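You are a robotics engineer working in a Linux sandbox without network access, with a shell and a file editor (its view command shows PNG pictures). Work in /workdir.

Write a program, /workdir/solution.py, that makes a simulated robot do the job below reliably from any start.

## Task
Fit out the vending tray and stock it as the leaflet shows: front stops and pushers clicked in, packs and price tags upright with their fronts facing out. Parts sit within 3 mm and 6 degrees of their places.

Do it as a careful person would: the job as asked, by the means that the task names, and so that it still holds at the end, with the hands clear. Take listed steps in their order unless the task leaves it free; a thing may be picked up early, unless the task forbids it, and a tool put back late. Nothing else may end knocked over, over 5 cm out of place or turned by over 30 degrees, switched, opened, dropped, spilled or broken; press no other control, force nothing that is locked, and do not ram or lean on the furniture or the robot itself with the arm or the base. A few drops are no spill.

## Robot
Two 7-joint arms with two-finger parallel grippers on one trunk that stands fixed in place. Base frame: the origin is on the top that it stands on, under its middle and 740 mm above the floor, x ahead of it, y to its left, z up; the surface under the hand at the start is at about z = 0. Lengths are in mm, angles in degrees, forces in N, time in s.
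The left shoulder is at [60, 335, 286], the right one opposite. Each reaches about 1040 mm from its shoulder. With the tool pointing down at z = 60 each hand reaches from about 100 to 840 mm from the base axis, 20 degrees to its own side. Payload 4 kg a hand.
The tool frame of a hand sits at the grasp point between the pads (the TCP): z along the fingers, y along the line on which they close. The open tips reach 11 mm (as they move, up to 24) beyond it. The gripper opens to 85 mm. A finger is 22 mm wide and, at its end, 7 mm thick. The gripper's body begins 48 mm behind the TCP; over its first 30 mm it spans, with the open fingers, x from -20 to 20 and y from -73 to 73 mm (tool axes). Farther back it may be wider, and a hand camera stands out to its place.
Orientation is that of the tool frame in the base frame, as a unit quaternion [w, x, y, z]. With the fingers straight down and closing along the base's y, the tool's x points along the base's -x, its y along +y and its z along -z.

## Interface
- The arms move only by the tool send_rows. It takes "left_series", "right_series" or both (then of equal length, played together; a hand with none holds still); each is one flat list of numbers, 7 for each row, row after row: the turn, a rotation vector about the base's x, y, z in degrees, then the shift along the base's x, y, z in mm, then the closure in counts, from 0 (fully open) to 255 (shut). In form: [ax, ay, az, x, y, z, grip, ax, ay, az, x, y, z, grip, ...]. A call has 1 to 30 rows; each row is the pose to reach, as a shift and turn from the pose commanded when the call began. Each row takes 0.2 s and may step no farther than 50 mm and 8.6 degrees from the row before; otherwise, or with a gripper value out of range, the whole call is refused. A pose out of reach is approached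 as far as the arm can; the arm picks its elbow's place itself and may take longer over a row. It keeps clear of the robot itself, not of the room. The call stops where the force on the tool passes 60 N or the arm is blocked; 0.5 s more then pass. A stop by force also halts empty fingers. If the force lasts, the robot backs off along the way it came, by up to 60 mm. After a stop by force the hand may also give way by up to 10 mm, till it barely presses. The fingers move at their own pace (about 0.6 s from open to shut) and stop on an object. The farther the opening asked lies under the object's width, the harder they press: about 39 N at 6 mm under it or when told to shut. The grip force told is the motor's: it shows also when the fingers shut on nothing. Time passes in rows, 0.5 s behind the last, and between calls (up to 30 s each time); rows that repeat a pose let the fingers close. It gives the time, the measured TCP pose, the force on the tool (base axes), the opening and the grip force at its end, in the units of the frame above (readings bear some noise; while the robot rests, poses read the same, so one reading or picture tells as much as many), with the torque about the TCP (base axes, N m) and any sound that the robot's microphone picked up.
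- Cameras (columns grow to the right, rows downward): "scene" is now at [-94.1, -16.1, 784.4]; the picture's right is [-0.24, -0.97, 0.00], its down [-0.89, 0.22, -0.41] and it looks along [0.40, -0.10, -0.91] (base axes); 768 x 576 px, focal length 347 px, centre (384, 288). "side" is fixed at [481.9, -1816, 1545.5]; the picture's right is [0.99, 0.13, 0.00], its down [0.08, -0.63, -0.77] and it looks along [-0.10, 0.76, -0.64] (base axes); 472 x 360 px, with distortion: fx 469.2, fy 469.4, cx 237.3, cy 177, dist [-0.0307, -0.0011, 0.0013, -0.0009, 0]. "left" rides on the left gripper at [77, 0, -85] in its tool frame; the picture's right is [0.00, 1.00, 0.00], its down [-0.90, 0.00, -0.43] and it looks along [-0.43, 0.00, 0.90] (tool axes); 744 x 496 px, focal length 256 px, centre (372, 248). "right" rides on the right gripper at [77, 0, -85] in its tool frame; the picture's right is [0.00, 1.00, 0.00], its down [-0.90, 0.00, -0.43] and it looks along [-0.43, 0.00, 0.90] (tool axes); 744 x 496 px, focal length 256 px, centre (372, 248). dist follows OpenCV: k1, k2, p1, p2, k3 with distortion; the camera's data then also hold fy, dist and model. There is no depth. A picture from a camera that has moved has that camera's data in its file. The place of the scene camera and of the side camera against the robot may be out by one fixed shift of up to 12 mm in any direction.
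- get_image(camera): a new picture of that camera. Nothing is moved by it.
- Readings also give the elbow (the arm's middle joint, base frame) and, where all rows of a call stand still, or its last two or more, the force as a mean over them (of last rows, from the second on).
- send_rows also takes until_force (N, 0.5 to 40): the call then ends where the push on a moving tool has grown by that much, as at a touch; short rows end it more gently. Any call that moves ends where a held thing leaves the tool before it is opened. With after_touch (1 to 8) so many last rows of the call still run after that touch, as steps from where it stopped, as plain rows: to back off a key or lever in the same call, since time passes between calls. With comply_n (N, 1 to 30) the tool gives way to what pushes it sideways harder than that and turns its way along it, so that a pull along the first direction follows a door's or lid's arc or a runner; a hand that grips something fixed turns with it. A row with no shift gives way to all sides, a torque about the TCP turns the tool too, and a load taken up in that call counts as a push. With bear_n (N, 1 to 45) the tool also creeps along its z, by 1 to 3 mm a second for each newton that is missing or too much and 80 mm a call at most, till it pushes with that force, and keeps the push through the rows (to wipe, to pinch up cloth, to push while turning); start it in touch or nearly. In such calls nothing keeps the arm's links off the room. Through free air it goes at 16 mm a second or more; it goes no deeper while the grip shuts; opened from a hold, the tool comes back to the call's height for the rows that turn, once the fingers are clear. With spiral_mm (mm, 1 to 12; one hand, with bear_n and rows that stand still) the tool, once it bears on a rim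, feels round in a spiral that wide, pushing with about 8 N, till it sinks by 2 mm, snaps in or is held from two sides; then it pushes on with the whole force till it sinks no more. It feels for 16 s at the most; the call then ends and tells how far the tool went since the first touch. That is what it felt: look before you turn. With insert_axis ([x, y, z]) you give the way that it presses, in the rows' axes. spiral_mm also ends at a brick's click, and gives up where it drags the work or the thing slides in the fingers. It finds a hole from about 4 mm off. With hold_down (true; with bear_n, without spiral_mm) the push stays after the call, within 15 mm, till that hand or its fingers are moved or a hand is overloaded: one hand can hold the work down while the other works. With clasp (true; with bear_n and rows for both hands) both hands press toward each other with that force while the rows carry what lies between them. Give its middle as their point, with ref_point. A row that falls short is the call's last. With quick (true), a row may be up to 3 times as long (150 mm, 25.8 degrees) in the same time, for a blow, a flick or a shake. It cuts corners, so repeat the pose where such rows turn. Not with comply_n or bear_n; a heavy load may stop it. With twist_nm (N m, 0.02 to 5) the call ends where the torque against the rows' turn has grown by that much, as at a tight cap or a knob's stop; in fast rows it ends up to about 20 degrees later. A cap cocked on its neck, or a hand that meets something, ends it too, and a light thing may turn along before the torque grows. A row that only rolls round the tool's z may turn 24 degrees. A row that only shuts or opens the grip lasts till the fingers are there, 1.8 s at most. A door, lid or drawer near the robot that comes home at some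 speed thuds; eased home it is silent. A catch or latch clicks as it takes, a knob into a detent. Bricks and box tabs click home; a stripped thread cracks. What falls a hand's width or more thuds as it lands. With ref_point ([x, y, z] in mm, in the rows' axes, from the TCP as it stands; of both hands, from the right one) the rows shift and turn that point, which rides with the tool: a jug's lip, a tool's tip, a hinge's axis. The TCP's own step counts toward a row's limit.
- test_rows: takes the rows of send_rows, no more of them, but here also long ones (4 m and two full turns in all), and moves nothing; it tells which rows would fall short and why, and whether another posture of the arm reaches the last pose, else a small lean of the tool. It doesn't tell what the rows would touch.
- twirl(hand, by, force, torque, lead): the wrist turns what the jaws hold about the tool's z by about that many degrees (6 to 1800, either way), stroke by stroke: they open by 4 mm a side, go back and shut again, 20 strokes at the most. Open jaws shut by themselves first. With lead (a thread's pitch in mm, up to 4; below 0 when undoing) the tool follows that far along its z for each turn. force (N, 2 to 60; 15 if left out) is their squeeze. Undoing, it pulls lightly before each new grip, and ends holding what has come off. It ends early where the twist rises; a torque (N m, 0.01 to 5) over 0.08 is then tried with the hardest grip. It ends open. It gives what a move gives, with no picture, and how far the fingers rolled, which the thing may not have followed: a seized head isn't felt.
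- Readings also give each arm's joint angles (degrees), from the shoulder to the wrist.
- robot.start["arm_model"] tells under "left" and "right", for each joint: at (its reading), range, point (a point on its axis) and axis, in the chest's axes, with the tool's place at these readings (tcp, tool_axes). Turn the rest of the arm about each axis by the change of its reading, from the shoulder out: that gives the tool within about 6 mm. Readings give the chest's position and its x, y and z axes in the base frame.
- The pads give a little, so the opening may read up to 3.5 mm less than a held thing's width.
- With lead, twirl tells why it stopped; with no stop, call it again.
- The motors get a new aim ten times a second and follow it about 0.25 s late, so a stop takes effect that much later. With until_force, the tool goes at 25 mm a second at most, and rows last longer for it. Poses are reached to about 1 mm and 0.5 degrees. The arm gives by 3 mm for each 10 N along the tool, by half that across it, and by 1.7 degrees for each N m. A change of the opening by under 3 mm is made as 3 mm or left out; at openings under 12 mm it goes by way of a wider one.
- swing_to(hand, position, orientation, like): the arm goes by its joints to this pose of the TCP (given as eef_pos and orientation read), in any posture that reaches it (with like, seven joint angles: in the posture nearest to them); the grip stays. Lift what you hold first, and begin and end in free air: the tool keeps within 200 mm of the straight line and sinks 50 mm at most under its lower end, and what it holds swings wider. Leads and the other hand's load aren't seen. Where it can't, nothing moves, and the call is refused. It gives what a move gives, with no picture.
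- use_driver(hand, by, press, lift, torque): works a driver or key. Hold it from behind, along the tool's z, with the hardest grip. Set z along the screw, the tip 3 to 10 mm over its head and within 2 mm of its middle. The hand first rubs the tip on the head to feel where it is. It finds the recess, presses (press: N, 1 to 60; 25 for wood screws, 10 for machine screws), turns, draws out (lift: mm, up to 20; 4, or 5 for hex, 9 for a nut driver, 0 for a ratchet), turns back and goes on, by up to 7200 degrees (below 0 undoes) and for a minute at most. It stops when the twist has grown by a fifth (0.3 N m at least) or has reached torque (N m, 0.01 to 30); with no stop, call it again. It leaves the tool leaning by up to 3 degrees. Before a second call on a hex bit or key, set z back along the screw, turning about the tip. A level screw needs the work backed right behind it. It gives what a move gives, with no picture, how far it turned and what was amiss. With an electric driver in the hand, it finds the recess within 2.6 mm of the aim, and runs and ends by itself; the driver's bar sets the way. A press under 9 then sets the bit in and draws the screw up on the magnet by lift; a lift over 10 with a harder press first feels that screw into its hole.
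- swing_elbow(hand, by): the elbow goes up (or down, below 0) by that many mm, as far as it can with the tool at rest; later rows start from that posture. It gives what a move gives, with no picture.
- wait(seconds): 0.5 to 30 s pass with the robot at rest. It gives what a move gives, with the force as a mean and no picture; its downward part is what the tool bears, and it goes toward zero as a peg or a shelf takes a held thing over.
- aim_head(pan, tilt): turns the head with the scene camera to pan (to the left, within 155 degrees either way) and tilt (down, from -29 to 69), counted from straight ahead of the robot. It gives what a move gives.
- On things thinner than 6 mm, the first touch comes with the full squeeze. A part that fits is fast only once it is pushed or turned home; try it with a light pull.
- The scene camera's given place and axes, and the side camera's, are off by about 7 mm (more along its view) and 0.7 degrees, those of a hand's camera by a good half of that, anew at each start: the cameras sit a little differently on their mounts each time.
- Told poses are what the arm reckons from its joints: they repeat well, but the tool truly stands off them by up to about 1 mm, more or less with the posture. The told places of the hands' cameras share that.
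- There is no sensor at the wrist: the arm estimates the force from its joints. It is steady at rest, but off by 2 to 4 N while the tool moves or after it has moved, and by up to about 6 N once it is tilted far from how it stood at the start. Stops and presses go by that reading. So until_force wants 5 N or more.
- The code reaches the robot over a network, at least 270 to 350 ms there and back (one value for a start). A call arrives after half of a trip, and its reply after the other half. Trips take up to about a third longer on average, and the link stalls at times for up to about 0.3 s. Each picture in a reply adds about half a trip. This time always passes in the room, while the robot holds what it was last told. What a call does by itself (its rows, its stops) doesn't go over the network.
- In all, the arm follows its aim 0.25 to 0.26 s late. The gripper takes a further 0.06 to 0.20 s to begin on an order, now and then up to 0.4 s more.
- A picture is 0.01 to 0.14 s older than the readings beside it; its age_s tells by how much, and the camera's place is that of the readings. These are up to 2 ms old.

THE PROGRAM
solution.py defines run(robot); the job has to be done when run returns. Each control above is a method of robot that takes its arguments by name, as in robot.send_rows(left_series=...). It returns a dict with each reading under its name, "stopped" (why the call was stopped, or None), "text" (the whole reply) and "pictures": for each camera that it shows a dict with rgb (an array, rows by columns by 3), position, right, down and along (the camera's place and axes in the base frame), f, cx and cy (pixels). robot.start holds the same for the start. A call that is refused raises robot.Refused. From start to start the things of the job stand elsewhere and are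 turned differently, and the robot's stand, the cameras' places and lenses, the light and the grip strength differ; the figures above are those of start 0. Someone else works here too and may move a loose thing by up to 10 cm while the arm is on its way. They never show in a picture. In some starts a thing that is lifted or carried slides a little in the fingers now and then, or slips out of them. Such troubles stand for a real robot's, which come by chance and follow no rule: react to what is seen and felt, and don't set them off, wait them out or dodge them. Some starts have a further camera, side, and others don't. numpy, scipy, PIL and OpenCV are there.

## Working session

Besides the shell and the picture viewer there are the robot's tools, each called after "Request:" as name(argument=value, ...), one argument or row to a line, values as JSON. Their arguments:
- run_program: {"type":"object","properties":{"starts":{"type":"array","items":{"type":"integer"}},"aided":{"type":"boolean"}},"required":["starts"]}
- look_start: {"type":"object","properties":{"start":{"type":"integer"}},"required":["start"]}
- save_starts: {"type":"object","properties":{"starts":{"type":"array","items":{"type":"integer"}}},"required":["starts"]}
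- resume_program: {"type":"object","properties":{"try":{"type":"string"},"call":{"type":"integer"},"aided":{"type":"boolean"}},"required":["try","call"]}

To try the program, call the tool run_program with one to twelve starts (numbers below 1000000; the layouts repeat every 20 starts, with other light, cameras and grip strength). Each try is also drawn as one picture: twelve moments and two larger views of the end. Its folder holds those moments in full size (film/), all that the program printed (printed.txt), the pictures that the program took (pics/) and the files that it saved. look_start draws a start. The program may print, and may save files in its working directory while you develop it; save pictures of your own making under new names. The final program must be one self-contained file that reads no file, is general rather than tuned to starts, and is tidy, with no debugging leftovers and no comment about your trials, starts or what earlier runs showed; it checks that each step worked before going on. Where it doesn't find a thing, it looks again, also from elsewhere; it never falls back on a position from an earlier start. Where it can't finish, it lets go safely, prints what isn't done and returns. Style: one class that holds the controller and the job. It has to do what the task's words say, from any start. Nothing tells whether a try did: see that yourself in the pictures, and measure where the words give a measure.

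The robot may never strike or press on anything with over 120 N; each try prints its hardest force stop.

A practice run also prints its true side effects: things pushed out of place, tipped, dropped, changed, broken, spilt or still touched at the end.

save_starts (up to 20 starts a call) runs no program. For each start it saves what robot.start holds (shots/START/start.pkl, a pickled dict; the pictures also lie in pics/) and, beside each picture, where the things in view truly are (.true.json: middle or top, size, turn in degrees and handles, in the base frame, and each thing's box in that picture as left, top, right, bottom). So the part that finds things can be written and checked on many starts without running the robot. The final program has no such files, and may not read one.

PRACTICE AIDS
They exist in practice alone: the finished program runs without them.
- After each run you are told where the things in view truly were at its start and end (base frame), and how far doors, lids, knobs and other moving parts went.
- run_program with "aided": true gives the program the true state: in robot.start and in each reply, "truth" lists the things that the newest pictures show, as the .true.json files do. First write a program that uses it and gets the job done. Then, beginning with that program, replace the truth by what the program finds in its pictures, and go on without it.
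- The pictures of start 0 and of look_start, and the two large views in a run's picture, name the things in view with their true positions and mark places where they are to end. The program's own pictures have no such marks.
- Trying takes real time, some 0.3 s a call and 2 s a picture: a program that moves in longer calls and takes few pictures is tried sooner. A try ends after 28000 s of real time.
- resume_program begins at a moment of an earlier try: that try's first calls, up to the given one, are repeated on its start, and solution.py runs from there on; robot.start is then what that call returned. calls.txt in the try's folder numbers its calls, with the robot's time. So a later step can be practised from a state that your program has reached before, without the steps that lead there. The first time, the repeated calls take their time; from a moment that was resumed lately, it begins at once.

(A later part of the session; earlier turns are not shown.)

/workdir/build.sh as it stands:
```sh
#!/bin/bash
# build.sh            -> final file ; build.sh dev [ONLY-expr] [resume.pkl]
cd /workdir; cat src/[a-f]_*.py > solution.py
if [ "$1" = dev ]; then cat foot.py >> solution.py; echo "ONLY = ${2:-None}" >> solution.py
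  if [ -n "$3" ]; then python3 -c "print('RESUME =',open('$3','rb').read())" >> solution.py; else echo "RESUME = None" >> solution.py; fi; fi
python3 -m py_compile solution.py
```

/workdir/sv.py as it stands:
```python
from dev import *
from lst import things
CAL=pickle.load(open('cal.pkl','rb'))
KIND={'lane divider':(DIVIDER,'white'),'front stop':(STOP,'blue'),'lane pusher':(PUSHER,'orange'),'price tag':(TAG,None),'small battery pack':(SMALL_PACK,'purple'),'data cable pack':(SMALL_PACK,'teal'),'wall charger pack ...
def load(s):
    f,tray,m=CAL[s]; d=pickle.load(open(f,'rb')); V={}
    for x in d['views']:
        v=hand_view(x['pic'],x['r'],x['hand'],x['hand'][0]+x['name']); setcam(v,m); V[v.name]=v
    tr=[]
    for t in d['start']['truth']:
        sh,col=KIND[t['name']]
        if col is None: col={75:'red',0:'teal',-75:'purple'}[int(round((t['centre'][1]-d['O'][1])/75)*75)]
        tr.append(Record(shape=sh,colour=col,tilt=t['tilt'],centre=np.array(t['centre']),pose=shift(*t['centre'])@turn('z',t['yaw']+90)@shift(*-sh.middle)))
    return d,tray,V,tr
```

```bash
cd /workdir && cat src/e_plan.py
```

```text
# ---------------------------------------------------------------- grasps and routes

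def grasps_of(shape, *pinches):
    """Tool poses in the part's frame. A pinch gives the closing axis, the span that it closes on,
    the areas where the pads may bear, how deep they go, and the step from one grasp to the next."""
    rows = []
    for axis, span, areas, depths, step in pinches:
        closing, (u, v), width = np.eye(3)[axis], np.delete(np.eye(3), axis, 0), span[1] - span[0]
        cloud = np.array([a * u + b * v for us, vs in areas for a in np.arange(us[0] + 0.5, us[1])
                          for b in np.arange(vs[0] + 0.5, vs[1])]) + np.mean(span) * closing
        for angle in np.radians(np.arange(0, 360, 15)):
            approach = np.cos(angle) * u + np.sin(angle) * v
            across = np.cross(closing, approach)
            along, side = cloud @ approach, cloud @ across
            count = int(np.ptp(side) / 2 / step)
            for offset, depth in itertools.product(side.mean() + step * np.arange(-count, count + 1), depths):
                band = np.abs(side - offset) < 11
                tip = along[band].min() - 0.5 + depth
                met = band & (along < tip)
                for way in (1, -1) if met.sum() >= 48 else ():
                    pose = shift(*np.mean(span) * closing + offset * across + (tip - tip_reach(width)) * approach)
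                    pose[:3, :3] = np.c_[way * across, way * closing, approach]
                    rows.append((pose, width, met.sum(), cloud[met].mean(0), depth))
    pose, width, area, contact, depth = map(np.array, zip(*rows))
    free = hand_clearance(pose, width + 1.5, shape.boxes) > 0.3
    return Record(pose=pose[free], width=width[free], area=area[free], contact=contact[free], depth=depth[free])


def hand_clearance(tools, gaps, boxes, enough=10.0):
    """Clearance of the hand at each of these poses and openings."""
    found = np.zeros(len(tools))
    for gap in np.unique(gaps):
        found[gaps == gap] = clearance(placed(tools[gaps == gap], gripper_boxes(gap)), boxes, enough)
    return found


def pack_grasps(shape):
    x, y, z = ((-size / 2, size / 2) for size in shape.size)
    z = (0, shape.size[2])
    return grasps_of(shape, (1, y, [(x, z)], (23, 16), 7), (0, x, [(y, z)], (23,), 9))


DIVIDER.grasps = grasps_of(DIVIDER, (1, (-2, 2), [((-69.5, 69.5), (0, 40))], (18,), 6),
                           (2, (0, 40), [((-69.5, 69.5), (-2, 2))], (3.6,), 3))
STOP.grasps = grasps_of(STOP, (0, (4, 7), [((-25, 25), (6, 30))], (13,), 4),
                        (1, (-25, 25), [((-7, 7), (0, 6)), ((4, 7), (6, 30))], (9, 11.5, 16), 4))
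PUSHER.grasps = grasps_of(PUSHER, (0, (-12.5, -8.5), [((-20, 20), (6, 50))], (15,), 4),
                          (1, (-20, 20), [((-12, 12), (0, 6)), ((-12.5, -8.5), (6, 50))], (14, 22), 5))
TAG.grasps = grasps_of(TAG, (0, (-2, 2), [((-21, 21), (0, 32))], (13,), 4),
                       (1, (-21, 21), [((-2, 2), (0, 32))], (3.6,), 4),
                       (2, (0, 32), [((-2, 2), (-21, 21))], (3.6,), 4))
SMALL_PACK.grasps, LARGE_PACK.grasps = pack_grasps(SMALL_PACK), pack_grasps(LARGE_PACK)


def lean_of(tools):
    return np.degrees(np.arccos(np.clip(-tools[..., 2, 2], -1, 1)))


def reach_cost(hand, tools):
    """How awkward each tool pose is for this arm; infinite where it is out of reach."""
    joints, elbow, wrist = arm_postures(SHOULDERS[hand], SIDE[hand], tools[..., None, :, :], SWIVELS)
    cost = np.where(elbow[..., 2] > 200, strain(joints, SWIVELS), np.inf).min(-1)
    radius = np.linalg.norm((wrist[..., 0, :] - SHOULDERS[hand])[..., :2], axis=-1)
    from_mast = np.linalg.norm(wrist[..., 0, :2] - (-40, 0), axis=-1)
    usable = (radius > 150) & (from_mast > 150) & (np.abs(joints[..., 0, 6]) < 168)
    return np.where(usable, cost + ramp(from_mast, 230, 150), np.inf)


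def tightness(gaps, least, ample):
    """Cost of a clearance: none where it is ample, infinite below the least."""
    return np.where(gaps > least, 2.5 * ramp(gaps, ample, least) ** 2, np.inf)


def grasp_costs(hand, part, pose, boxes, rise, extras):
    """Cost of each of the part's grasps with the part at this pose and the hand coming down on it,
    and the opening to come with."""
    grasps = part.shape.grasps
    tools = pose @ grasps.pose
    cost, opening = np.full(len(tools), np.inf), grasps.width + extras[0]
    which = np.nonzero(lean_of(tools) < 62)[0]
    base = (reach_cost(hand, tools[which]) + reach_cost(hand, raised(tools[which], rise))) / 2
    low = boxes[:, 2, 3] + boxes[:, 3, 2] <= PLATE
    fine = np.isfinite(base)
    fine[fine] = hand_clearance(tools[which[fine]], grasps.width[which[fine]], boxes[low]) > 0.1
    which, base = which[fine], base[fine] + (lean_of(tools[which[fine]]) / 45) ** 2
    things = np.concatenate([boxes[~low], placed(pose, part.shape.boxes)])
    ledges = boxes[low & (boxes[:, 2, 3] > 0)]
    for k, extra in enumerate(extras):
        gaps = np.minimum(grasps.width[which] + extra, 85)
        room = np.min([hand_clearance(raised(tools[which], height), gaps, things[:-len(part.shape.boxes)])
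                       for height in (0, 18, 36, rise)], 0)
        trial = base + 0.4 * k + tightness(room, 0.8, 6)
        trial += tightness(hand_clearance(tools[which], gaps, ledges), 0.1, 3)
        trial[hand_clearance(tools[which], gaps, things[-len(part.shape.boxes):]) < 1] = np.inf
        better = trial < cost[which]
        cost[which[better]], opening[which[better]] = trial[better], gaps[better]
    return cost, opening


def hold_costs(part):
    """How poorly each grasp holds the part."""
    grasps = part.shape.grasps
    lever = np.linalg.norm(np.cross(grasps.contact - part.shape.middle, grasps.pose[:, :3, 1]), axis=1)
    return 1.5 * ramp(grasps.area, 300, 40) + 0.5 * lever / part.shape.size.max()


def seating_costs(part):
    """How poorly each grasp serves to set the part in its place while the hand camera watches it."""
    grasps = part.shape.grasps
    along = np.argmax(part.shape.size[:2])
    cost = (grasps.contact[:, along] / (0.15 * part.shape.size[along])) ** 2 + (lean_of(grasps.pose) / 25) ** 2
    if part.shape is DIVIDER:
        cost[np.abs(81.5 - grasps.contact[:, 0] * np.sign(grasps.pose[:, 0, 0]) - 72) > 22] = np.inf
    thin = np.abs(grasps.pose[:, 1 - along, 1]) > 0.9
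    return cost + 4.0 * (thin == (part.shape in (SMALL_PACK, LARGE_PACK)))


def hands_apart(first, first_width, seconds, second_widths):
    """Least gap between two hands on one part, as the second comes open and the first leaves open."""
    shut, loose = placed(first, gripper_boxes(first_width)), gripper_boxes(min(first_width + 12, 85))
    leaving = np.concatenate([placed(first @ shift(z=-back), loose) for back in (0, 25, 50)])
    coming = [hand_clearance(seconds @ shift(z=-back), np.minimum(second_widths + 16, 85), shut, 15.0)
              for back in (0, 25, 50)]
    return np.min(coming + [hand_clearance(seconds, second_widths, leaving, 15.0)], 0)


def meeting_place(giver, first, second, spots, boxes):
    """Where to hold a part out so that both hands reach their grasps of it: (cost, its pose)."""
    down = unit(first[:3, 2] + second[:3, 2] + 1e-3 * first[:3, 0])
    across = -SIDE[giver] * unit(first[:3, 2] - second[:3, 2] + 1e-3 * first[:3, 0])
    level = np.eye(4)
    level[:3, :3] = Rotation.align_vectors([-Z, Y], [down, across])[0].as_matrix()
    level = level @ shift(*-(first[:3, 3] + second[:3, 3]) / 2)
    turns = np.array(list(itertools.product((0, -25, 25, -50, 50), (0, -20, 20), (0, -25, 25))))
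    poses = np.concatenate([shift(*spot) @ turn("z", turns[:, 0]) @ turn("x", turns[:, 1])
                            @ turn("y", turns[:, 2]) @ level for spot in spots])
    cost = np.repeat(0.15 * np.arange(len(spots)), len(turns))
    for hand, grasp in ((giver, first), (OTHER[giver], second)):
        for back in (0, 60):
            cost += 0.5 * reach_cost(hand, poses @ grasp @ shift(z=-back))
        cost += (lean_of(poses @ grasp) / 90) ** 2
    for k in np.argsort(cost)[:12]:
        hands = placed(poses[k] @ np.array([first, second]), gripper_boxes(60))
        if np.isfinite(cost[k]) and clearance(hands, boxes).min() > 25:
            return cost[k], poses[k]
    return np.inf, None


def sweep(hand, start, goal, roll, curved):
    """Tool poses from start to goal, with the wrist going round the shoulder or straight,
    and the last joint, now at roll, turning evenly."""
    shoulder, share = SHOULDERS[hand], np.linspace(0, 1, 33)[:, None]
    a, b = (pose[:3, 3] - HAND_LENGTH * pose[:3, 2] - shoulder for pose in (start, goal))
    wrist = a + share * (b - a)
    if curved:
        flat = np.exp(np.log(a[0] + 1j * a[1]) * (1 - share) + np.log(b[0] + 1j * b[1]) * share)
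        wrist[:, :2] = np.c_[flat.real, flat.imag]
    tilt = Rotation.align_vectors([goal[:3, 2]], [start[:3, 2]])[0].as_rotvec()
    poses = np.tile(np.eye(4), (len(share), 1, 1))
    poses[:, :3, :3] = Rotation.from_rotvec(share * tilt).as_matrix() @ start[:3, :3]
    poses[:, :3, 3] = shoulder + wrist + HAND_LENGTH * poses[:, :3, 2]
    rolls = arm_postures(shoulder, SIDE[hand], np.concatenate([poses, [goal]]), SWIVELS[0])[0][:, 6]
    along = np.unwrap(rolls[:-1], period=360)
    along += 360 * np.round((roll - along[0]) / 360)
    return poses @ turn("z", SIDE[hand] * (along[0] + share[:, 0] * (rolls[-1] - along[0]) - along))


def route(hand, start, goal, roll, load, boxes, lowest):
    """The lowest way from start to goal, up, across and down, on which hand and load stay clear."""
    best = np.inf, None
    ends = np.minimum(clearance(placed(np.array([start, goal]), load), boxes) - 1.5, 4)
    sweeps = [sweep(hand, start, goal, roll, curved) for curved in (False, True)]
    for level, poses in itertools.product(np.unique(np.maximum((0, 40, 65, 95, 130, 180, 280), lowest)), sweeps):
        if level / 100 > best[0]:
            break
        poses = poses.copy()
        poses[:, 2, 3] += np.maximum(level - corners(placed(poses, load))[..., 2].min((1, 2)), 0)
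        up, down = ([between(a, b, share) for share in (0, 0.25, 0.5, 0.75)]
                    for a, b in ((start, poses[0]), (goal, poses[-1])))
        if np.any(clearance(placed(np.array([up, down]), load), boxes).min(1) < ends):
            continue
        awkward = reach_cost(hand, poses[2:-2])
        cost = (level / 100 + 2 * tightness(clearance(placed(poses, load), boxes).min(), min(ends.min(), 2), 14)
                + 0.2 * np.minimum(awkward, 5).max() + 0.7 * np.isinf(awkward).sum())
        if cost < best[0]:
            best = cost, [*poses, goal]
    return best[1]


def in_steps(poses, length, angle):
    """A path resampled so that no step is longer or turns more than this."""
    effort = np.cumsum([0] + [max(np.divide(apart(a, b), (length, angle))) + 1e-6
                              for a, b in zip(poses, poses[1:])])
    marks = np.interp(np.linspace(0, effort[-1], int(effort[-1]) + 2)[1:], effort, np.arange(len(poses)))
    return [between(poses[k], poses[k + 1], mark - k)
            for mark, k in zip(marks, np.minimum(marks.astype(int), len(poses) - 2))]
```

```bash
cd /workdir && sed -n 1,300p src/f_job.py
```

```text
# ---------------------------------------------------------------- the job

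HOVER = 55.0
HOLDER_SLOTS = [HOLDER @ shift(0, y, 4) for y in (-75, 0, 75)]
PROBES = [(0, 0), (0, 0), (1.2, 0), (-1.2, 0), (0, 1.5), (0, -1.5), (2.4, 0), (-2.4, 0)]


def leaflet_steps():
    """The leaflet's steps in order: for each place its part, its spot on the plate, the height that
    the part clears above and just before its seat, and whether it clicks in."""
    def place(shape, colour, x, y, clear, entry, clicks=False):
        return Record(shape=shape, colour=colour, pose=shift(x, y, PLATE), clear=clear, entry=entry,
                      clicks=clicks, part=None, name=f"{colour} {shape.name} at x {x:.0f}, y {y:.0f}")

    return ([place(DIVIDER, "white", -8.2, y, 28, 18) for y in (-100, -40, 40, 100)]
            + [place(STOP, "blue", -71.7, y, 48, 18, True) for y in LANES.values()]
            + [place(PUSHER, "orange", 5.7, y, 48, 12, True) for y in LANES.values()]
            + [place(TAG, colour, -100.4, y, 30, 18) for colour, y in LANES.items()]
            + [place(SMALL_PACK, colour, x, LANES[colour], clear, clear - 4)
               for colour in ("purple", "teal") for x, clear in ((-21.9, 58), (-49.4, 82))]
            + [place(LARGE_PACK, "red", -35.6, 0, 82, 54)])


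def new_part(shape, colour):
    prints = () if colour not in LANES else (TAG_FRONT,) if shape is TAG else (
        PACK_FRONTS[colour], PACK_BACK, PACK_SIDES)
    return Record(shape=shape, colour=colour, prints=prints, pose=None, last=None, lead=0.0,
                  hand=None, grip=None, place=None)


class Stocker:
    """Controls the two arms and works through the leaflet. A step that goes wrong raises RuntimeError."""

    def __init__(self, robot):
        self.robot, self.state = robot, robot.start
        self.gaps = {hand: 85.0 for hand in SIDE}
        self.mounts, self.shunned = {}, []
        self.tray = self.bench = self.leaflet = None
        self.places = leaflet_steps()
        self.parts = sorted((new_part(place.shape, place.colour) for place in self.places),
                            key=lambda part: (not part.prints, -part.shape.size.prod()))

    # ------------------------------------------------------------ what is where

    def tool(self, hand):
        pose = shift(*self.state[hand + "_eef_pos"])
        pose[:3, :3] = Rotation.from_quat(np.roll(self.state[hand + "_orientation"], -1)).as_matrix()
        return pose

    def held(self, hand):
        return next((part for part in self.parts if part.hand == hand), None)

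    def standing(self, but=None):
        """The parts that are known to be somewhere out of the hands."""
        return [part for part in self.parts if part is not but and part.pose is not None and not part.hand]

    def missing(self):
        return [part for part in self.parts if part.pose is None and not part.hand]

    def fixtures(self):
        known = [(self.tray, TRAY_BOXES), (self.bench, BENCH_BOXES), (self.leaflet, LEAFLET_BOXES)]
        return np.concatenate([NO_BOXES] + [placed(pose, boxes) for pose, boxes in known if pose is not None])

    def load(self, hand):
        """The hand and what it holds, in the tool frame."""
        part = self.held(hand)
        return np.concatenate([gripper_boxes(self.state[hand + "_finger_gap"]),
                               placed(part.grip, part.shape.boxes) if part else NO_BOXES])

    def arm(self, hand):
        elbow, wrist = self.state[hand + "_elbow"], apply(self.tool(hand), -HAND_LENGTH * Z)
        return np.array([limb(SHOULDERS[hand], elbow, 48), limb(elbow, wrist, 45)])

    def obstacles(self, but=None, hand=None):
        """Everything that a hand must keep off; given the hand, the other arm too."""
        boxes = [[TABLE], BODY_BOXES, self.fixtures(), part_boxes(self.standing(but))]
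        if hand:
            boxes += [self.arm(OTHER[hand]), placed(self.tool(OTHER[hand]), self.load(OTHER[hand]))]
        return np.concatenate(boxes)

    # ------------------------------------------------------------ moving

    def send(self, hand, poses, **options):
        """Plays tool poses as rows from the measured pose; tells whether the call was stopped."""
        here = self.tool(hand)
        grip = int(np.clip(round(255 * (1 - self.gaps[hand] / 85.3)), 0, 255))
        rows = [float(value) for pose in poses
                for value in (*turn_between(here, pose), *(pose - here)[:3, 3], grip)]
        self.state = self.robot.send_rows(**{hand + "_series": rows}, **options)
        part = self.held(hand)
        if part and self.state[hand + "_finger_gap"] < max(part.width - 6, 0.8):
            part.hand, part.pose, part.last = None, None, self.tool(hand)[:3, 3]
            raise RuntimeError(f"the {part.shape.name} left the hand")
        return bool(self.state["stopped"])

    def follow(self, hand, path, length=42.0):
        """Moves along a path through free air and checks that the hand arrives."""
        steps = in_steps([self.tool(hand), *path], length, 8.0)
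        for first in range(0, len(steps), 21):
            rows = steps[first:first + 21]
            if first and np.any(np.array(apart(self.tool(hand), rows[0])) > (49, 8.5)):
                rows = in_steps([self.tool(hand), *rows], length, 8.0)
            if self.send(hand, rows):
                raise RuntimeError(f"the {hand} hand was stopped: {self.state['stopped']}")
            if np.any(np.array(apart(self.tool(hand), rows[-1])) > (8, 4)):
                self.shunned.append((hand, path[-1]))
                raise RuntimeError(f"the {hand} hand fell short of its pose")

    def travel(self, hand, goal, gap=None):
        """Takes the hand to a pose by a clear route."""
        load = self.load(hand)
        if gap is not None:
            self.gaps[hand], load = gap, np.concatenate([load, gripper_boxes(gap)])
        path = route(hand, self.tool(hand), goal, self.state[hand + "_joint angles"][6], load,
                     self.obstacles(hand=hand), 130 if self.missing() else 0)
        if path is None:
            self.shunned.append((hand, goal))
            raise RuntimeError(f"no clear way for the {hand} hand")
        self.follow(hand, path)

    def settle(self, hand, goal, within=0.4):
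        """Brings the hand onto a near pose more closely than one move does."""
        for _ in range(3):
            gap, angle = apart(self.tool(hand), goal)
            if gap < within and angle < 0.3:
                return
            self.follow(hand, [goal], 15.0)

    def feel(self, hand, goal, force, length=3.0):
        """Moves straight toward a pose until the hand meets something; tells whether it did."""
        steps = in_steps([self.tool(hand), goal], length, 3.0)
        return any(self.send(hand, steps[first:first + 30], until_force=force)
                   for first in range(0, len(steps), 30))

    def set_gap(self, hand, gap):
        self.gaps[hand] = gap
        self.send(hand, [self.tool(hand)] * 2)
        return self.state[hand + "_finger_gap"]

    def park(self, hand):
        """Takes an empty hand out of the other's way."""
        y = SIDE[hand] * 440 + (0 if self.tray is None else self.tray[1, 3])
        goal = pointing_down(350, y, 300, SIDE[hand] * 90)
        if apart(self.tool(hand), goal)[0] > 20:
            self.travel(hand, goal)

    # ------------------------------------------------------------ looking

    def look(self, camera):
        view = make_view(self.robot.get_image(camera=camera)["pictures"][camera])
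        view.hand, view.camera = camera, view.told @ self.mounts.get(camera, np.eye(4))
        hands = {hand: placed(self.tool(hand), gripper_boxes(self.state[hand + "_finger_gap"])) for hand in SIDE}
        own = hands.pop(camera, NO_BOXES)[:-3]
        view.screens = np.concatenate([own, *hands.values(), BODY_BOXES, *map(self.arm, SIDE)])
        view.blind = box_mask(view, grown(own, 3))
        return view

    def look_from(self, hand, x, y, z, yaw):
        """A picture with the hand's camera at this place and the fingers open."""
        self.travel(hand, pointing_down(x, y, z, yaw) @ shift(-77, 0, 85), 85.0)
        return self.look(hand)

    def find_tray(self):
        """The tray's rough pose, from the head."""
        for pan, tilt in ((0, 62), (-25, 55), (25, 55), (0, 45)):
            self.state = self.robot.aim_head(pan=pan, tilt=tilt)
            view = self.look("scene")
            score, pose = match_tray(view, (350, 0), 300, range(-30, 31, 3), 3.0)
            if score > 0.4:
                return view, fit_lines(view, STRIPES, pose, np.array([5, 5, 0.1, 0.1, 0.1, 2]), reaches=(3, 2))[0]
        raise RuntimeError("the tray is not to be seen")

    def survey(self):
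        """Finds the tray, sets the cameras right by it, and finds the leaflet and all the parts."""
        for hand in SIDE:
            self.park(hand)
        scene, self.tray = self.find_tray()
        self.leaflet = find_leaflet(scene, self.tray)[1]
        x, y = self.tray[:2, 3]
        over_tray, beside = [scene], []
        for hand, side in SIDE.items():
            over_tray += [self.look_from(hand, x + dx, y + side * dy, z, side * yaw) for dx, dy, z, yaw in (
                (-40, -30, 400, 90), (50, 30, 230, 150), (-10, -50, 155, 90), (-60, 0, 230, 10))]
            beside += [self.look_from(hand, there, y + side * 230, 380, side * 90)
                       for there in (max(x - 110, 230), x + 110)]
            self.park(hand)
        sightings, yaw = [], heading(self.tray, DIVIDER)
        for view in over_tray:
            pose = match_tray(view, (x, y), 30, [yaw], 1.5)[1]
            _, edges, count = fit_lines(view, STRIPES, pose, np.array([5, 5, 8, 1, 1, 2]), reaches=(6, 4, 2))
            sightings += [(view, edges)] * (count > 40)
        if any(sum(view.hand == hand for view, _ in sightings) < 2 for hand in SIDE):
            raise RuntimeError("the hand cameras do not show the tray")
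        self.tray, self.mounts = calibrate(sightings, self.tray)
        for view in over_tray + beside:
            view.camera = view.told @ self.mounts.get(view.hand, np.eye(4))
        self.bench = fit_lines(over_tray[1], FRAME, self.tray, np.array([2, 2, 0.1, 0.1, 0.1, 2]))[0]
        self.leaflet = find_leaflet(scene, self.bench)[1]
        self.account(over_tray + beside)

    def note(self, part, found):
        """Takes over a fit; which way round a print is stays as it was unless the fit shows it better."""
        pose = found.pose
        known = part.pose is not None and difference(part.shape, pose, part.pose)[1] < 30
        if known and (not part.prints or found.lead < min(part.lead, 6)):
            pose = min((pose @ flip for flip in part.shape.alike), key=lambda way: apart(way, part.pose)[1])
        part.pose, part.lead = pose, max(found.lead, part.lead if known else 0)
        part.last = pose[:3, 3]

    def seek(self, views, part, hints):
        """Finds a part in these views, or marks it as missing."""
        found = sought(views, part, self.standing(part), self.fixtures(), hints)
        if found.merit > LIKELY:
            self.note(part, found)
        else:
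            part.pose = None

    def account(self, views):
        for part in self.missing():
            self.seek(views, part, [self.bench @ slot for slot in HOLDER_SLOTS] if part.shape is TAG else [])

    def refresh(self, view, focus=None):
        """Checks the loose parts in view against the picture; those near the focus are measured anew."""
        for part in sorted(self.standing(), key=lambda part: part is not focus):
            if part is focus:
                self.seek([view], part, [part.pose])
            elif not part.place and best_views([view], part, part.pose):
                away = np.linalg.norm(part.pose[:2, 3] - view.camera[:2, 3])
                if away < 0.9 * view.camera[2, 3] + 40:
                    found = judge([view], part, [part.pose], self.standing(part), self.fixtures())
                    if found.share > 0.6 and found.merit < 0.3:
                        part.pose = None
                    elif found.share > 0.8 and found.merit > SURE and view.camera[2, 3] < 260:
                        self.note(part, found)
        self.account([view])

    def view_of(self, spot, height, used):
        """Looks down on a spot from a side that is not among the directions used before."""
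        yaws = np.arange(-150.0, 181.0, 30.0)
        tools = np.array([pointing_down(*spot[:2], height, yaw) @ shift(0.15 * height - 77, 0, 85) for yaw in yaws])
        cost = tightness(hand_clearance(tools, np.full(len(yaws), 85.0), self.obstacles(), 30.0), 10, 30)
        cost += sum(2.0 * (np.abs(wrap(yaws - yaw)) < 70) for yaw in used)
        costs = {hand: cost + reach_cost(hand, tools) + self.shunning(hand, tools)
                 + np.linalg.norm(self.tool(hand)[:2, 3] - spot[:2]) / 400 for hand in SIDE}
        hand = min(costs, key=lambda hand: costs[hand].min())
        if np.isinf(costs[hand].min()):
            return []
        used.append(yaws[costs[hand].argmin()])
        self.park(OTHER[hand])
        self.travel(hand, tools[costs[hand].argmin()], 85.0)
        return [self.look(hand)]

    def search(self):
        """Looks for the missing parts: where they were last, then from the head, then all over the table."""
        x, y = self.tray[:2, 3]
        spots = [(part.last, height) for height in (300, 330) for part in self.missing() if part.last is not None]
        spots += [None] + [(np.array([there, y + dy]), 400) for dy in (0, 260, -260, 480, -480)
                           for there in (170, x + 130)]
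        views, used = [], []
        for spot in spots:
            if not self.missing():
                return
            if spot is None:
                for hand in SIDE:
                    self.park(hand)
            seen = self.view_of(*spot, used) if spot else [self.look("scene")]
            for view in seen:
                self.refresh(view)
            views += seen
            used = used[-1:]
            self.account(views)

    def gauge(self, view, hand):
        """Measures how the held part sits in the fingers."""
        part, tool = self.held(hand), self.tool(hand)
        tilt = 0.3 if part.depth > 8 else 3.0

        def trial(x, z, pitch, loose):
            pose = tool @ shift(x, 0, z) @ turn("y", pitch) @ part.grip
            found = rate([view], part, pose, np.array([6, 0.8, 3, tilt, 6 if loose else 0.7, 0.5]), [],
                         NO_BOXES, (8, 5, 3, 1.5), tool)
            found.merit -= 0.04 * loose + 0.002 * np.hypot(x, z)
            return found

        best = max((trial(x, 0, 0, loose) for x in (0, -3, 3, -6, 6) for loose in (False, True)),
                   key=lambda found: found.merit)
        if best.merit < SURE:
            best = max([best] + [trial(*start, True) for start in itertools.product(
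                (0, -6, 6), (-5, 0, 5, 10), (0, -10, 10))], key=lambda found: found.merit)
        if best.merit > 0.35:
            part.pose = tool @ part.grip
            self.note(part, best)
            part.grip = inverse(tool) @ part.pose
        return best.merit > 0.35

    def tray_in(self, view):
        """The tray's pose as this close view has it."""
        held = [placed(self.tool(hand), self.load(hand)[len(gripper_boxes(0)):]) for hand in SIDE]
```

```bash
cd /workdir && sed -n 300,600p src/f_job.py; cat t3.py
```

```text
        held = [placed(self.tool(hand), self.load(hand)[len(gripper_boxes(0)):]) for hand in SIDE]
        boxes = np.concatenate([part_boxes(self.standing()), self.fixtures(), *held])
        pose, _, count = fit_lines(view, STRIPES, self.tray, np.array([2, 2, 0.3, 0.02, 0.02, 0.4]), boxes, (5, 3, 2))
        return pose if count >= 12 else self.tray

    # ------------------------------------------------------------ planning

    def shunning(self, hand, tools):
        """Extra cost for tool poses like those that have gone wrong."""
        cost = np.zeros(len(tools))
        for who, pose in self.shunned:
            near = np.linalg.norm((tools - pose)[:, :2, 3], axis=1) < 30
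            cost += 3.0 * (who == hand) * near * (np.sum(tools[:, :3, :3] * pose[:3, :3], (1, 2)) > 2.92)
        return cost

    def costs_at(self, hand, part, pose, rise, extras):
        cost, opening = grasp_costs(hand, part, pose, self.obstacles(part), rise, extras)
        return cost + self.shunning(hand, pose @ part.shape.grasps.pose), opening

    def seatings(self, part, place):
        """For each hand: the cost of each grasp at the place, and the part's pose there."""
        ways = np.array([place.pose @ flip for flip in (part.shape.alike[:1] if part.prints else part.shape.alike)])
        found = {}
        for hand in SIDE:
            costs = np.array([self.costs_at(hand, part, self.tray @ way, place.clear, (8,))[0] for way in ways])
            found[hand] = costs.min(0) + seating_costs(part), ways[costs.argmin(0)]
        return found

    def transfer(self, part, giver, first, width, seatings):
        """The best grasp for the other hand to take the part over with, and where."""
        grasps, (x, y) = part.shape.grasps, self.tray[:2, 3]
        cost = seatings[OTHER[giver]][0] + hold_costs(part)
        which = np.argsort(cost)[:min(60, np.isfinite(cost).sum())]
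        cost = cost[which] + tightness(hands_apart(first, width, grasps.pose[which], grasps.width[which]), 4, 14)
        spots = [(380, y + SIDE[giver] * 230, 190), (380, y - SIDE[giver] * 230, 190),
                 (x + 50, 0, 220), (x + 50, 0, 300)]
        best = Record(cost=np.inf)
        for k in np.argsort(cost)[:4]:
            if cost[k] + 0.5 < best.cost:
                extra, pose = meeting_place(giver, first, grasps.pose[which[k]], spots, self.obstacles(part))
                if cost[k] + extra < best.cost:
                    best = Record(cost=cost[k] + extra, grasp=which[k], meeting=pose)
        return best

    def plan(self, part, seatings, present=None):
        """The best way to pick this part up for its place, by one hand alone or to be handed over."""
        level = resting(part, part.pose, self.fixtures())
        pose = level if apart(level, part.pose)[1] < 12 and apart(level, part.pose)[0] < 7 else part.pose
        grasps, options, picks = part.shape.grasps, [], {}
        tools = pose @ grasps.pose
        for hand in SIDE:
            cost, opening = self.costs_at(hand, part, pose, HOVER, (14, 8))
            cost += hold_costs(part) + np.linalg.norm(self.tool(hand)[:2, 3] - pose[:2, 3]) / 1000
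            if hand == present:
                cost -= 0.5 * (np.sum(tools[:, :3, :3] * self.tool(hand)[:3, :3], (1, 2)) > 2.8)
            picks[hand] = cost, opening
            options += [(np.min(cost + seatings[hand][0]), hand, np.argmin(cost + seatings[hand][0]), False)]
        for hand, (cost, _) in picks.items():
            left = cost.copy()
            for _ in range(10):
                k = np.argmin(left)
                if left[k] + 5 >= min(options)[0]:
                    break
                options += [(cost[k] + 4 + self.transfer(part, hand, grasps.pose[k], grasps.width[k], seatings).cost,
                             hand, k, True)]
                left[(np.linalg.norm((tools - tools[k])[:, :3, 3], axis=1) < 12)
                     & (np.sum(tools[:, :3, :3] * tools[k, :3, :3], (1, 2)) > 2.95)] = np.inf
        cost, hand, k, handed = min(options)
        return Record(cost=cost, part=part, pose=pose, hand=hand, grasp=k, tool=tools[k], handed=handed,
                      opening=picks[hand][1][k])

    # ------------------------------------------------------------ handling

    def grip(self, hand, part, k, pose):
        """Shuts the fingers on a part that stands at pose, gently on a pack, and checks the hold."""
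        grasps = part.shape.grasps
        width = grasps.width[k]
        gap = self.set_gap(hand, width - 3 if part.shape in (SMALL_PACK, LARGE_PACK) else max(width - 10, 0))
        if not max(width - 4, 1) < gap < width + 3 or self.state[hand + "_finger_force"] < 8:
            raise RuntimeError(f"the fingers closed to {gap:.1f} mm on a {part.shape.name} {width:.0f} mm wide")
        grip = inverse(self.tool(hand)) @ pose
        nominal = inverse(grasps.pose[k])
        part.grip = shift(*(apply(grip, grasps.contact[k]) - apply(nominal, grasps.contact[k])) * (1, 0, 1)) @ nominal
        part.hand, part.width, part.depth, part.grasp = hand, width, grasps.depth[k], k

    def pick(self, place):
        """Picks up a part for this place after a last close look at it."""
        loose = [part for part in self.standing()
                 if (part.shape, part.colour) == (place.shape, place.colour) and not part.place]
        if not loose:
            raise RuntimeError(f"no {place.colour} {place.shape.name} is to be found")
        there = [part for part in loose if np.linalg.norm((part.pose - self.tray @ place.pose)[:2, 3]) < 25]
        seatings = self.seatings(loose[0], place)
        plan = min((self.plan(part, seatings) for part in there or loose), key=lambda plan: plan.cost)
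        part = plan.part
        for _ in range(4):
            if np.isinf(plan.cost):
                raise RuntimeError(f"no grasp takes a {place.shape.name} to its place")
            hand = plan.hand
            self.park(OTHER[hand])
            self.travel(hand, raised(plan.tool, HOVER), plan.opening)
            self.refresh(self.look(hand), part)
            if self.missing():
                raise RuntimeError(f"a {self.missing()[0].shape.name} is not where it was")
            plan = self.plan(part, seatings, hand)
            gap, angle = apart(self.tool(hand), raised(plan.tool, HOVER))
            if np.isfinite(plan.cost) and plan.hand == hand and gap < 30 and angle < 20:
                break
        else:
            raise RuntimeError(f"the {part.shape.name} does not stay in one place")
        self.gaps[hand] = plan.opening
        self.follow(hand, [raised(plan.tool, HOVER - 8)])
        shallow = part.shape.grasps.depth[plan.grasp] < 8
        try:
            if shallow:
                self.feel(hand, raised(plan.tool, 14), 9)
                self.settle(hand, raised(plan.tool, 14), 0.6)
            self.feel(hand, raised(plan.tool, -5 if shallow else 0), 7 if shallow else 9, 2.0 if shallow else 4.0)
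            if (self.tool(hand) - plan.tool)[2, 3] > 3:
                raise RuntimeError("the fingers met something on their way down")
            if shallow:
                width = part.shape.grasps.width[plan.grasp]
                self.follow(hand, [raised(self.tool(hand), max(tip_reach(width) - tip_reach(plan.opening) - 0.5, 0))])
            self.grip(hand, part, plan.grasp, part.pose)
        except RuntimeError:
            self.shunned.append((hand, plan.tool))
            self.gaps[hand] = plan.opening
            raise
        self.follow(hand, [raised(self.tool(hand), 45)], 15.0)
        return plan, seatings

    def hand_over(self, part, seatings):
        """Passes the held part to the other hand."""
        giver, taker, grasps = part.hand, OTHER[part.hand], part.shape.grasps
        self.gauge(self.look(giver), giver)
        way = self.transfer(part, giver, inverse(part.grip), part.width, seatings)
        if np.isinf(way.cost):
            raise RuntimeError(f"the {part.shape.name} cannot be handed over as it is held")
        self.travel(giver, way.meeting @ inverse(part.grip))
        self.gauge(self.look(giver), giver)
        pose = self.tool(giver) @ part.grip
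        goal = pose @ grasps.pose[way.grasp]
        self.travel(taker, goal @ shift(z=-60), min(grasps.width[way.grasp] + 16, 85))
        self.settle(taker, goal @ shift(z=-25), 0.8)
        width = part.width
        try:
            if self.feel(taker, goal, 9):
                raise RuntimeError("the taking hand met something")
            self.grip(taker, part, way.grasp, pose)
        except RuntimeError:
            self.set_gap(taker, min(grasps.width[way.grasp] + 16, 85))
            self.follow(taker, [goal @ shift(z=-80)], 20.0)
            raise
        self.set_gap(giver, min(width + 12, 85))
        self.follow(giver, [self.tool(giver) @ shift(z=-70)], 20.0)
        self.park(giver)

    def press(self, hand):
        """Pushes the held part home, harder step by step until it clicks; tells whether it did."""
        start, rest = self.tool(hand), self.state[hand + "_wrist_force"][2]
        clicked, force = False, 0.0
        for wanted in (14, 26, 38, 47, 50):
            here = self.tool(hand)
            self.send(hand, in_steps([here, raised(here, -0.3 * max(wanted - force, 1))], 2.0, 3.0))
            force, clicked = self.state[hand + "_wrist_force"][2] - rest, "click" in self.state["text"]
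            if clicked or self.state["stopped"]:
                break
        self.send(hand, [raised(self.tool(hand), 0.3 * max(force - 3, 0) * share) for share in (0.5, 1)])
        return clicked

    def let_go(self, hand, extra=8):
        part = self.held(hand)
        part.hand, part.pose = None, self.tool(hand) @ part.grip
        part.last = part.pose[:3, 3]
        self.set_gap(hand, min(part.width + extra, 85))
        self.follow(hand, [raised(self.tool(hand), 45)], 15.0)

    def seat(self, part, place, seatings):
        """Sets the held part in its place, feeling for the seat."""
        hand = part.hand
        target = seatings[hand][1][part.grasp]
        self.travel(hand, raised(self.tray @ target @ inverse(part.grip), place.clear))
        for probe in PROBES:
            view = self.look(hand)
            self.gauge(view, hand)
            goal = self.tray_in(view) @ shift(*probe) @ target @ inverse(part.grip)
            if apart(self.tool(hand), goal)[1] > 40:
                raise RuntimeError(f"the {part.shape.name} is held the wrong way round")
            self.follow(hand, [raised(goal, (self.tool(hand) - goal)[2, 3])], 15.0)
            if not self.feel(hand, raised(goal, place.entry), 8, 4.0):
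                self.settle(hand, raised(goal, place.entry))
                self.feel(hand, raised(goal, -5), 7, 1.5 if place.entry < 30 else 3.0)
            if (self.tool(hand) - goal)[2, 3] < (4 if place.clicks else 3):
                break
            self.follow(hand, [raised(self.tool(hand), place.clear - (self.tool(hand) - goal)[2, 3])], 15.0)
        else:
            raise RuntimeError(f"the {part.shape.name} does not go into its place")
        clicked = not place.clicks or self.press(hand)
        self.let_go(hand)
        if not clicked:
            raise RuntimeError(f"the {part.shape.name} did not click in")
        self.confirm([self.look(hand)], part, place)

    def confirm(self, views, part, place):
        """Checks in close views that a part sits in its place."""
        tray = self.tray_in(views[0])
        found = judge(views, part, [tray @ place.pose], self.standing(part), self.fixtures())
        gap, angle = difference(part.shape, found.pose, tray @ place.pose)
        turned = part.prints and found.lead > 6 and apart(found.pose, tray @ place.pose)[1] > 90
        if found.merit > 0.4 and gap < 2.0 and angle < 3.5 and not turned:
            part.pose, part.place, place.part = self.tray @ inverse(tray) @ found.pose, place, part
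            part.pose = min((part.pose @ flip for flip in part.shape.alike),
                            key=lambda way: apart(way, self.tray @ place.pose)[1])
            return
        part.place = place.part = None
        self.seek(views, part, [part.pose])
        raise RuntimeError(f"the {place.name} is not seated (off by {gap:.1f} mm and {angle:.1f} degrees)")

    def put_down(self, hand):
        """Sets the held part down on a free spot of the table."""
        part, here = self.held(hand), self.tool(hand)
        level = resting(part, here @ part.grip, NO_BOXES)
        level[:2, 3] = 0
        spots = np.array([shift(x, y) @ turn("z", yaw) @ level for x in range(160, 561, 40)
                          for y in range(-520, 521, 40) for yaw in (0, 90, 180, 270)])
        tools, boxes = spots @ inverse(part.grip), self.obstacles(hand=hand)[1:]
        cost = reach_cost(hand, tools) + np.linalg.norm((tools - here)[:, :2, 3], axis=1) / 200
        cost += tightness(clearance(placed(tools, self.load(hand)), boxes, 40.0), 8, 40)
        goal = tools[np.argmin(cost + self.shunning(hand, tools))]
        self.travel(hand, raised(goal, 20))
        self.feel(hand, raised(goal, -15), 6, 2.0)
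        self.let_go(hand)

    def recover(self):
        """After a step has gone wrong: frees both hands and finds the parts again."""
        for hand in sorted(SIDE, key=lambda hand: bool(self.held(hand))):
            if not self.held(hand):
                self.set_gap(hand, max(self.gaps[hand], self.state[hand + "_finger_gap"] + 4))
            if self.tool(hand)[2, 3] < 150:
                self.follow(hand, [raised(self.tool(hand), 50)], 15.0)
            if self.held(hand):
                self.park(OTHER[hand])
                self.put_down(hand)
        self.search()

    # ------------------------------------------------------------ the leaflet's steps

    def fill(self, place):
        """Brings a part to one place, trying anew after each setback."""
        for attempt in range(7):
            try:
                if attempt or self.missing():
                    self.recover()
                plan, seatings = self.pick(place)
                if plan.handed:
                    self.hand_over(plan.part, seatings)
                self.seat(plan.part, place, seatings)
                return
            except (RuntimeError, self.robot.Refused) as setback:
                print(f"{place.name}: {setback}")

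    def work(self):
        self.survey()
        for place in self.places:
            self.fill(place)
            if not place.part:
                break
        for hand in SIDE:
            self.park(hand)
        undone = [place.name for place in self.places if not place.part]
        print("Not done: " + "; ".join(undone) if undone else "The tray is fitted out and stocked.")


def run(robot):
    Stocker(robot).work()
from sv import *
print([(s.name,len(s.grasps.pose)) for s in (DIVIDER,STOP,PUSHER,TAG,SMALL_PACK,LARGE_PACK)])
for s in map(int,sys.argv[1:]):
    f,tray,m=CAL[s]; d=pickle.load(open(f,'rb')); F=pickle.load(open(f'/tmp/found{s}.pkl','rb'))
    J=Stocker(Record(start=d['start'])); J.tray=tray; J.bench=shift(*tray[:2,3]); J.leaflet=F.pop()
    for a,b,P in F:
        p=[p for p in J.parts if p.pose is None and (p.shape.name,p.colour)==(a,b)][0]; p.pose=P
    txt=f'{s}:'; t0=time.time()
    for pl in J.places:
        loose=[p for p in J.standing() if (p.shape,p.colour)==(pl.shape,pl.colour) and not p.place]
        if not loose: txt+=' --'; continue
        se=J.seatings(loose[0],pl); plan=min((J.plan(p,se) for p in loose),key=lambda x:x.cost)
        txt+=f" {pl.shape.name[0]}{pl.shape.name[1]}:{plan.hand[0]}{'H' if plan.handed else ''}{plan.cost:.1f}"+(f"/{lean_of(plan.tool):.0f}" if lean_of(plan.tool)>12 else '')
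        if np.isinf(plan.cost): txt+=str(plan.part.pose[:2,3].round())
        plan.part.pose=tray@pl.pose; plan.part.place=pl
    print(txt,f'{time.time()-t0:.0f}s',flush=True)
```

```bash
cd /workdir && ./build.sh dev && export OMP_NUM_THREADS=1 && (python3 t3.py 1 2 3 7 8 10 > /tmp/t3a.txt 2>&1 &) ; (python3 t3.py 12 13 15 17 18 19 0 14 > /tmp/t3b.txt 2>&1 &)
```

```text
(no output)
```

Request:
run_program(
  starts=[1,4],
  aided=true,
)

```text
start 1: the program ran to its end; ended at 561 s after 294 calls; force stops 0; side effects: none; picture: runs/008_start1/film.png
truly, at the start (base frame, mm): lane divider middle [395.0, 319.0, 24.0], turned -80.0 degrees; lane divider middle [398.0, 277.0, 24.0], turned -90.0 degrees; lane divider middle [397.0, 243.0, 24.0], turned -90.0 degrees; lane divider middle [408.0, 181.0, 20.0], turned -97.0 degrees; price tag middle [463.0, -75.0, 20.0], turned -90.0 degrees; small battery pack middle [286.0, -227.0, 37.0], turned 103.0 degrees; small battery pack middle [181.0, -234.0, 37.0], turned -127.0 degrees; price tag middle [463.0, 75.0, 20.0], turned -90.0 degrees; wall charger pack middle [503.0, -381.0, 53.0], turned 72.0 degrees; price tag middle [463.0, 0.0, 20.0], turned -90.0 degrees; data cable pack middle [375.0, -210.0, 37.0], turned -121.0 degrees; data cable pack middle [438.0, -198.0, 37.0], turned -66.0 degrees; front stop middle [155.0, 184.0, 15.0], turned -62.0 degrees; lane pusher middle [372.0, 377.0, 25.0], turned -64.0 degrees; front stop middle [282.0, 230.0, 15.0], turned -101.0 degrees; lane pusher middle [526.0, 346.0, 25.0], turned -118.0 degrees
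truly, at the end (base frame, mm): lane divider middle [327.0, -100.0, 32.0], turned -90.0 degrees; lane divider middle [327.0, 100.0, 32.0], turned 90.0 degrees; lane divider middle [327.0, 40.0, 32.0], turned 90.0 degrees; lane divider middle [327.0, -40.0, 32.0], turned 90.0 degrees; price tag middle [463.0, -75.0, 20.0], turned -90.0 degrees; small battery pack middle [286.0, -227.0, 37.0], turned 103.0 degrees; small battery pack middle [181.0, -234.0, 37.0], turned -127.0 degrees; price tag middle [463.0, 75.0, 20.0], turned -90.0 degrees; wall charger pack middle [503.0, -381.0, 53.0], turned 72.0 degrees; price tag middle [463.0, 0.0, 20.0], turned -90.0 degrees; data cable pack middle [375.0, -210.0, 37.0], turned -121.0 degrees; data cable pack middle [438.0, -198.0, 37.0], turned -66.0 degrees; front stop middle [263.0, 70.0, 27.0], turned -90.0 degrees; lane pusher middle [372.0, 377.0, 25.0], turned -64.0 degrees; front stop middle [282.0, 230.0, 15.0], turned -101.0 degrees; lane pusher middle [526.0, 346.0, 25.0], turned -118.0 degrees
blue front stop at x -72, y 70: the right hand fell short of its pose
blue front stop at x -72, y 70: the right hand fell short of its pose
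blue front stop at x -72, y 70: the front stop did not click in
blue front stop at x -72, y 70: the front stop did not click in
blue front stop at x -72, y 70: the front stop did not click in
blue front stop at x -72, y 70: the front stop did not click in
blue front stop at x -72, y 70: the front stop did not click in
Not done: blue front stop at x -72, y 70; blue front stop at x -72, y 0; blue front stop at x -72, y -70; orange pusher at x 6, y 70; orange pusher at x 6, y 0; orange pusher at x 6, y -70; purple price tag at x -100, y 70; red price tag at x -100, y 0; teal price tag at x -100, y -70; purple small pack at x -22, y 70; purple small pack at x -49, y 70; teal small pack at x -22, y -70; teal small pack at x -49, y -70; red large pack at x -36, y 0
cpu 81 clock 561.1

start 4: the program ran to its end; ended at 318 s after 168 calls; force stops 0; side effects: none; picture: runs/008_start4/film.png
truly, at the start (base frame, mm): lane divider middle [357.0, 346.0, 20.0], turned -95.0 degrees; lane divider middle [342.0, 277.0, 24.0], turned -90.0 degrees; lane divider middle [348.0, 243.0, 24.0], turned -90.0 degrees; lane divider middle [348.0, 209.0, 24.0], turned -90.0 degrees; price tag middle [413.0, -75.0, 20.0], turned -90.0 degrees; small battery pack middle [162.0, -224.0, 37.0], turned -94.0 degrees; small battery pack middle [237.0, -289.0, 37.0], turned -79.0 degrees; price tag middle [413.0, 75.0, 20.0], turned -90.0 degrees; wall charger pack middle [332.0, -396.0, 53.0], turned -78.0 degrees; price tag middle [413.0, 0.0, 20.0], turned -90.0 degrees; data cable pack middle [404.0, -190.0, 37.0], turned -77.0 degrees; data cable pack middle [411.0, -273.0, 37.0], turned -126.0 degrees; front stop middle [208.0, 211.0, 3.0], turned -87.0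 degrees; lane pusher middle [296.0, 432.0, 25.0], turned -103.0 degrees; front stop middle [177.0, 332.0, 3.0], turned -121.0 degrees; lane pusher middle [512.0, 299.0, 25.0], turned -105.0 degrees
truly, at the end (base frame, mm): lane divider middle [357.0, 346.0, 20.0], turned -95.0 degrees; lane divider middle [342.0, 277.0, 24.0], turned -90.0 degrees; lane divider middle [348.0, 243.0, 24.0], turned -90.0 degrees; lane divider middle [276.0, -99.0, 32.0], turned -90.0 degrees; price tag middle [413.0, -75.0, 20.0], turned -90.0 degrees; small battery pack middle [162.0, -224.0, 37.0], turned -94.0 degrees; small battery pack middle [237.0, -289.0, 37.0], turned -79.0 degrees; price tag middle [413.0, 75.0, 20.0], turned -90.0 degrees; wall charger pack middle [332.0, -396.0, 53.0], turned -78.0 degrees; price tag middle [413.0, 0.0, 20.0], turned -90.0 degrees; data cable pack middle [404.0, -190.0, 37.0], turned -77.0 degrees; data cable pack middle [411.0, -273.0, 37.0], turned -126.0 degrees; front stop middle [208.0, 211.0, 3.0], turned -87.0 degrees; lane pusher middle [296.0, 432.0, 25.0], turned -103.0 degrees; front stop middle [177.0, 332.0, 3.0], turned -121.0 degrees; lane pusher middle [512.0, 299.0, 25.0], turned -105.0 degrees
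white divider at x -8, y -100: the white divider at x -8, y -100 is not seated (off by 8.0 mm and 0.1 degrees)
white divider at x -8, y -100: the white divider at x -8, y -100 is not seated (off by 8.0 mm and 0.1 degrees)
white divider at x -8, y -100: the white divider at x -8, y -100 is not seated (off by 8.0 mm and 0.1 degrees)
white divider at x -8, y -100: the white divider at x -8, y -100 is not seated (off by 8.1 mm and 0.0 degrees)
white divider at x -8, y -100: the white divider at x -8, y -100 is not seated (off by 8.0 mm and 0.4 degrees)
white divider at x -8, y -100: the white divider at x -8, y -100 is not seated (off by 8.0 mm and 0.3 degrees)
white divider at x -8, y -100: the white divider at x -8, y -100 is not seated (off by 8.0 mm and 0.0 degrees)
Not done: white divider at x -8, y -100; white divider at x -8, y -40; white divider at x -8, y 40; white divider at x -8, y 100; blue front stop at x -72, y 70; blue front stop at x -72, y 0; blue front stop at x -72, y -70; orange pusher at x 6, y 70; orange pusher at x 6, y 0; orange pusher at x 6, y -70; purple price tag at x -100, y 70; red price tag at x -100, y 0; teal price tag at x -100, y -70; purple small pack at x -22, y 70; purple small pack at x -49, y 70; teal small pack at x -22, y -70; teal small pack at x -49, y -70; red large pack at x -36, y 0
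cpu 72 clock 317.4
```

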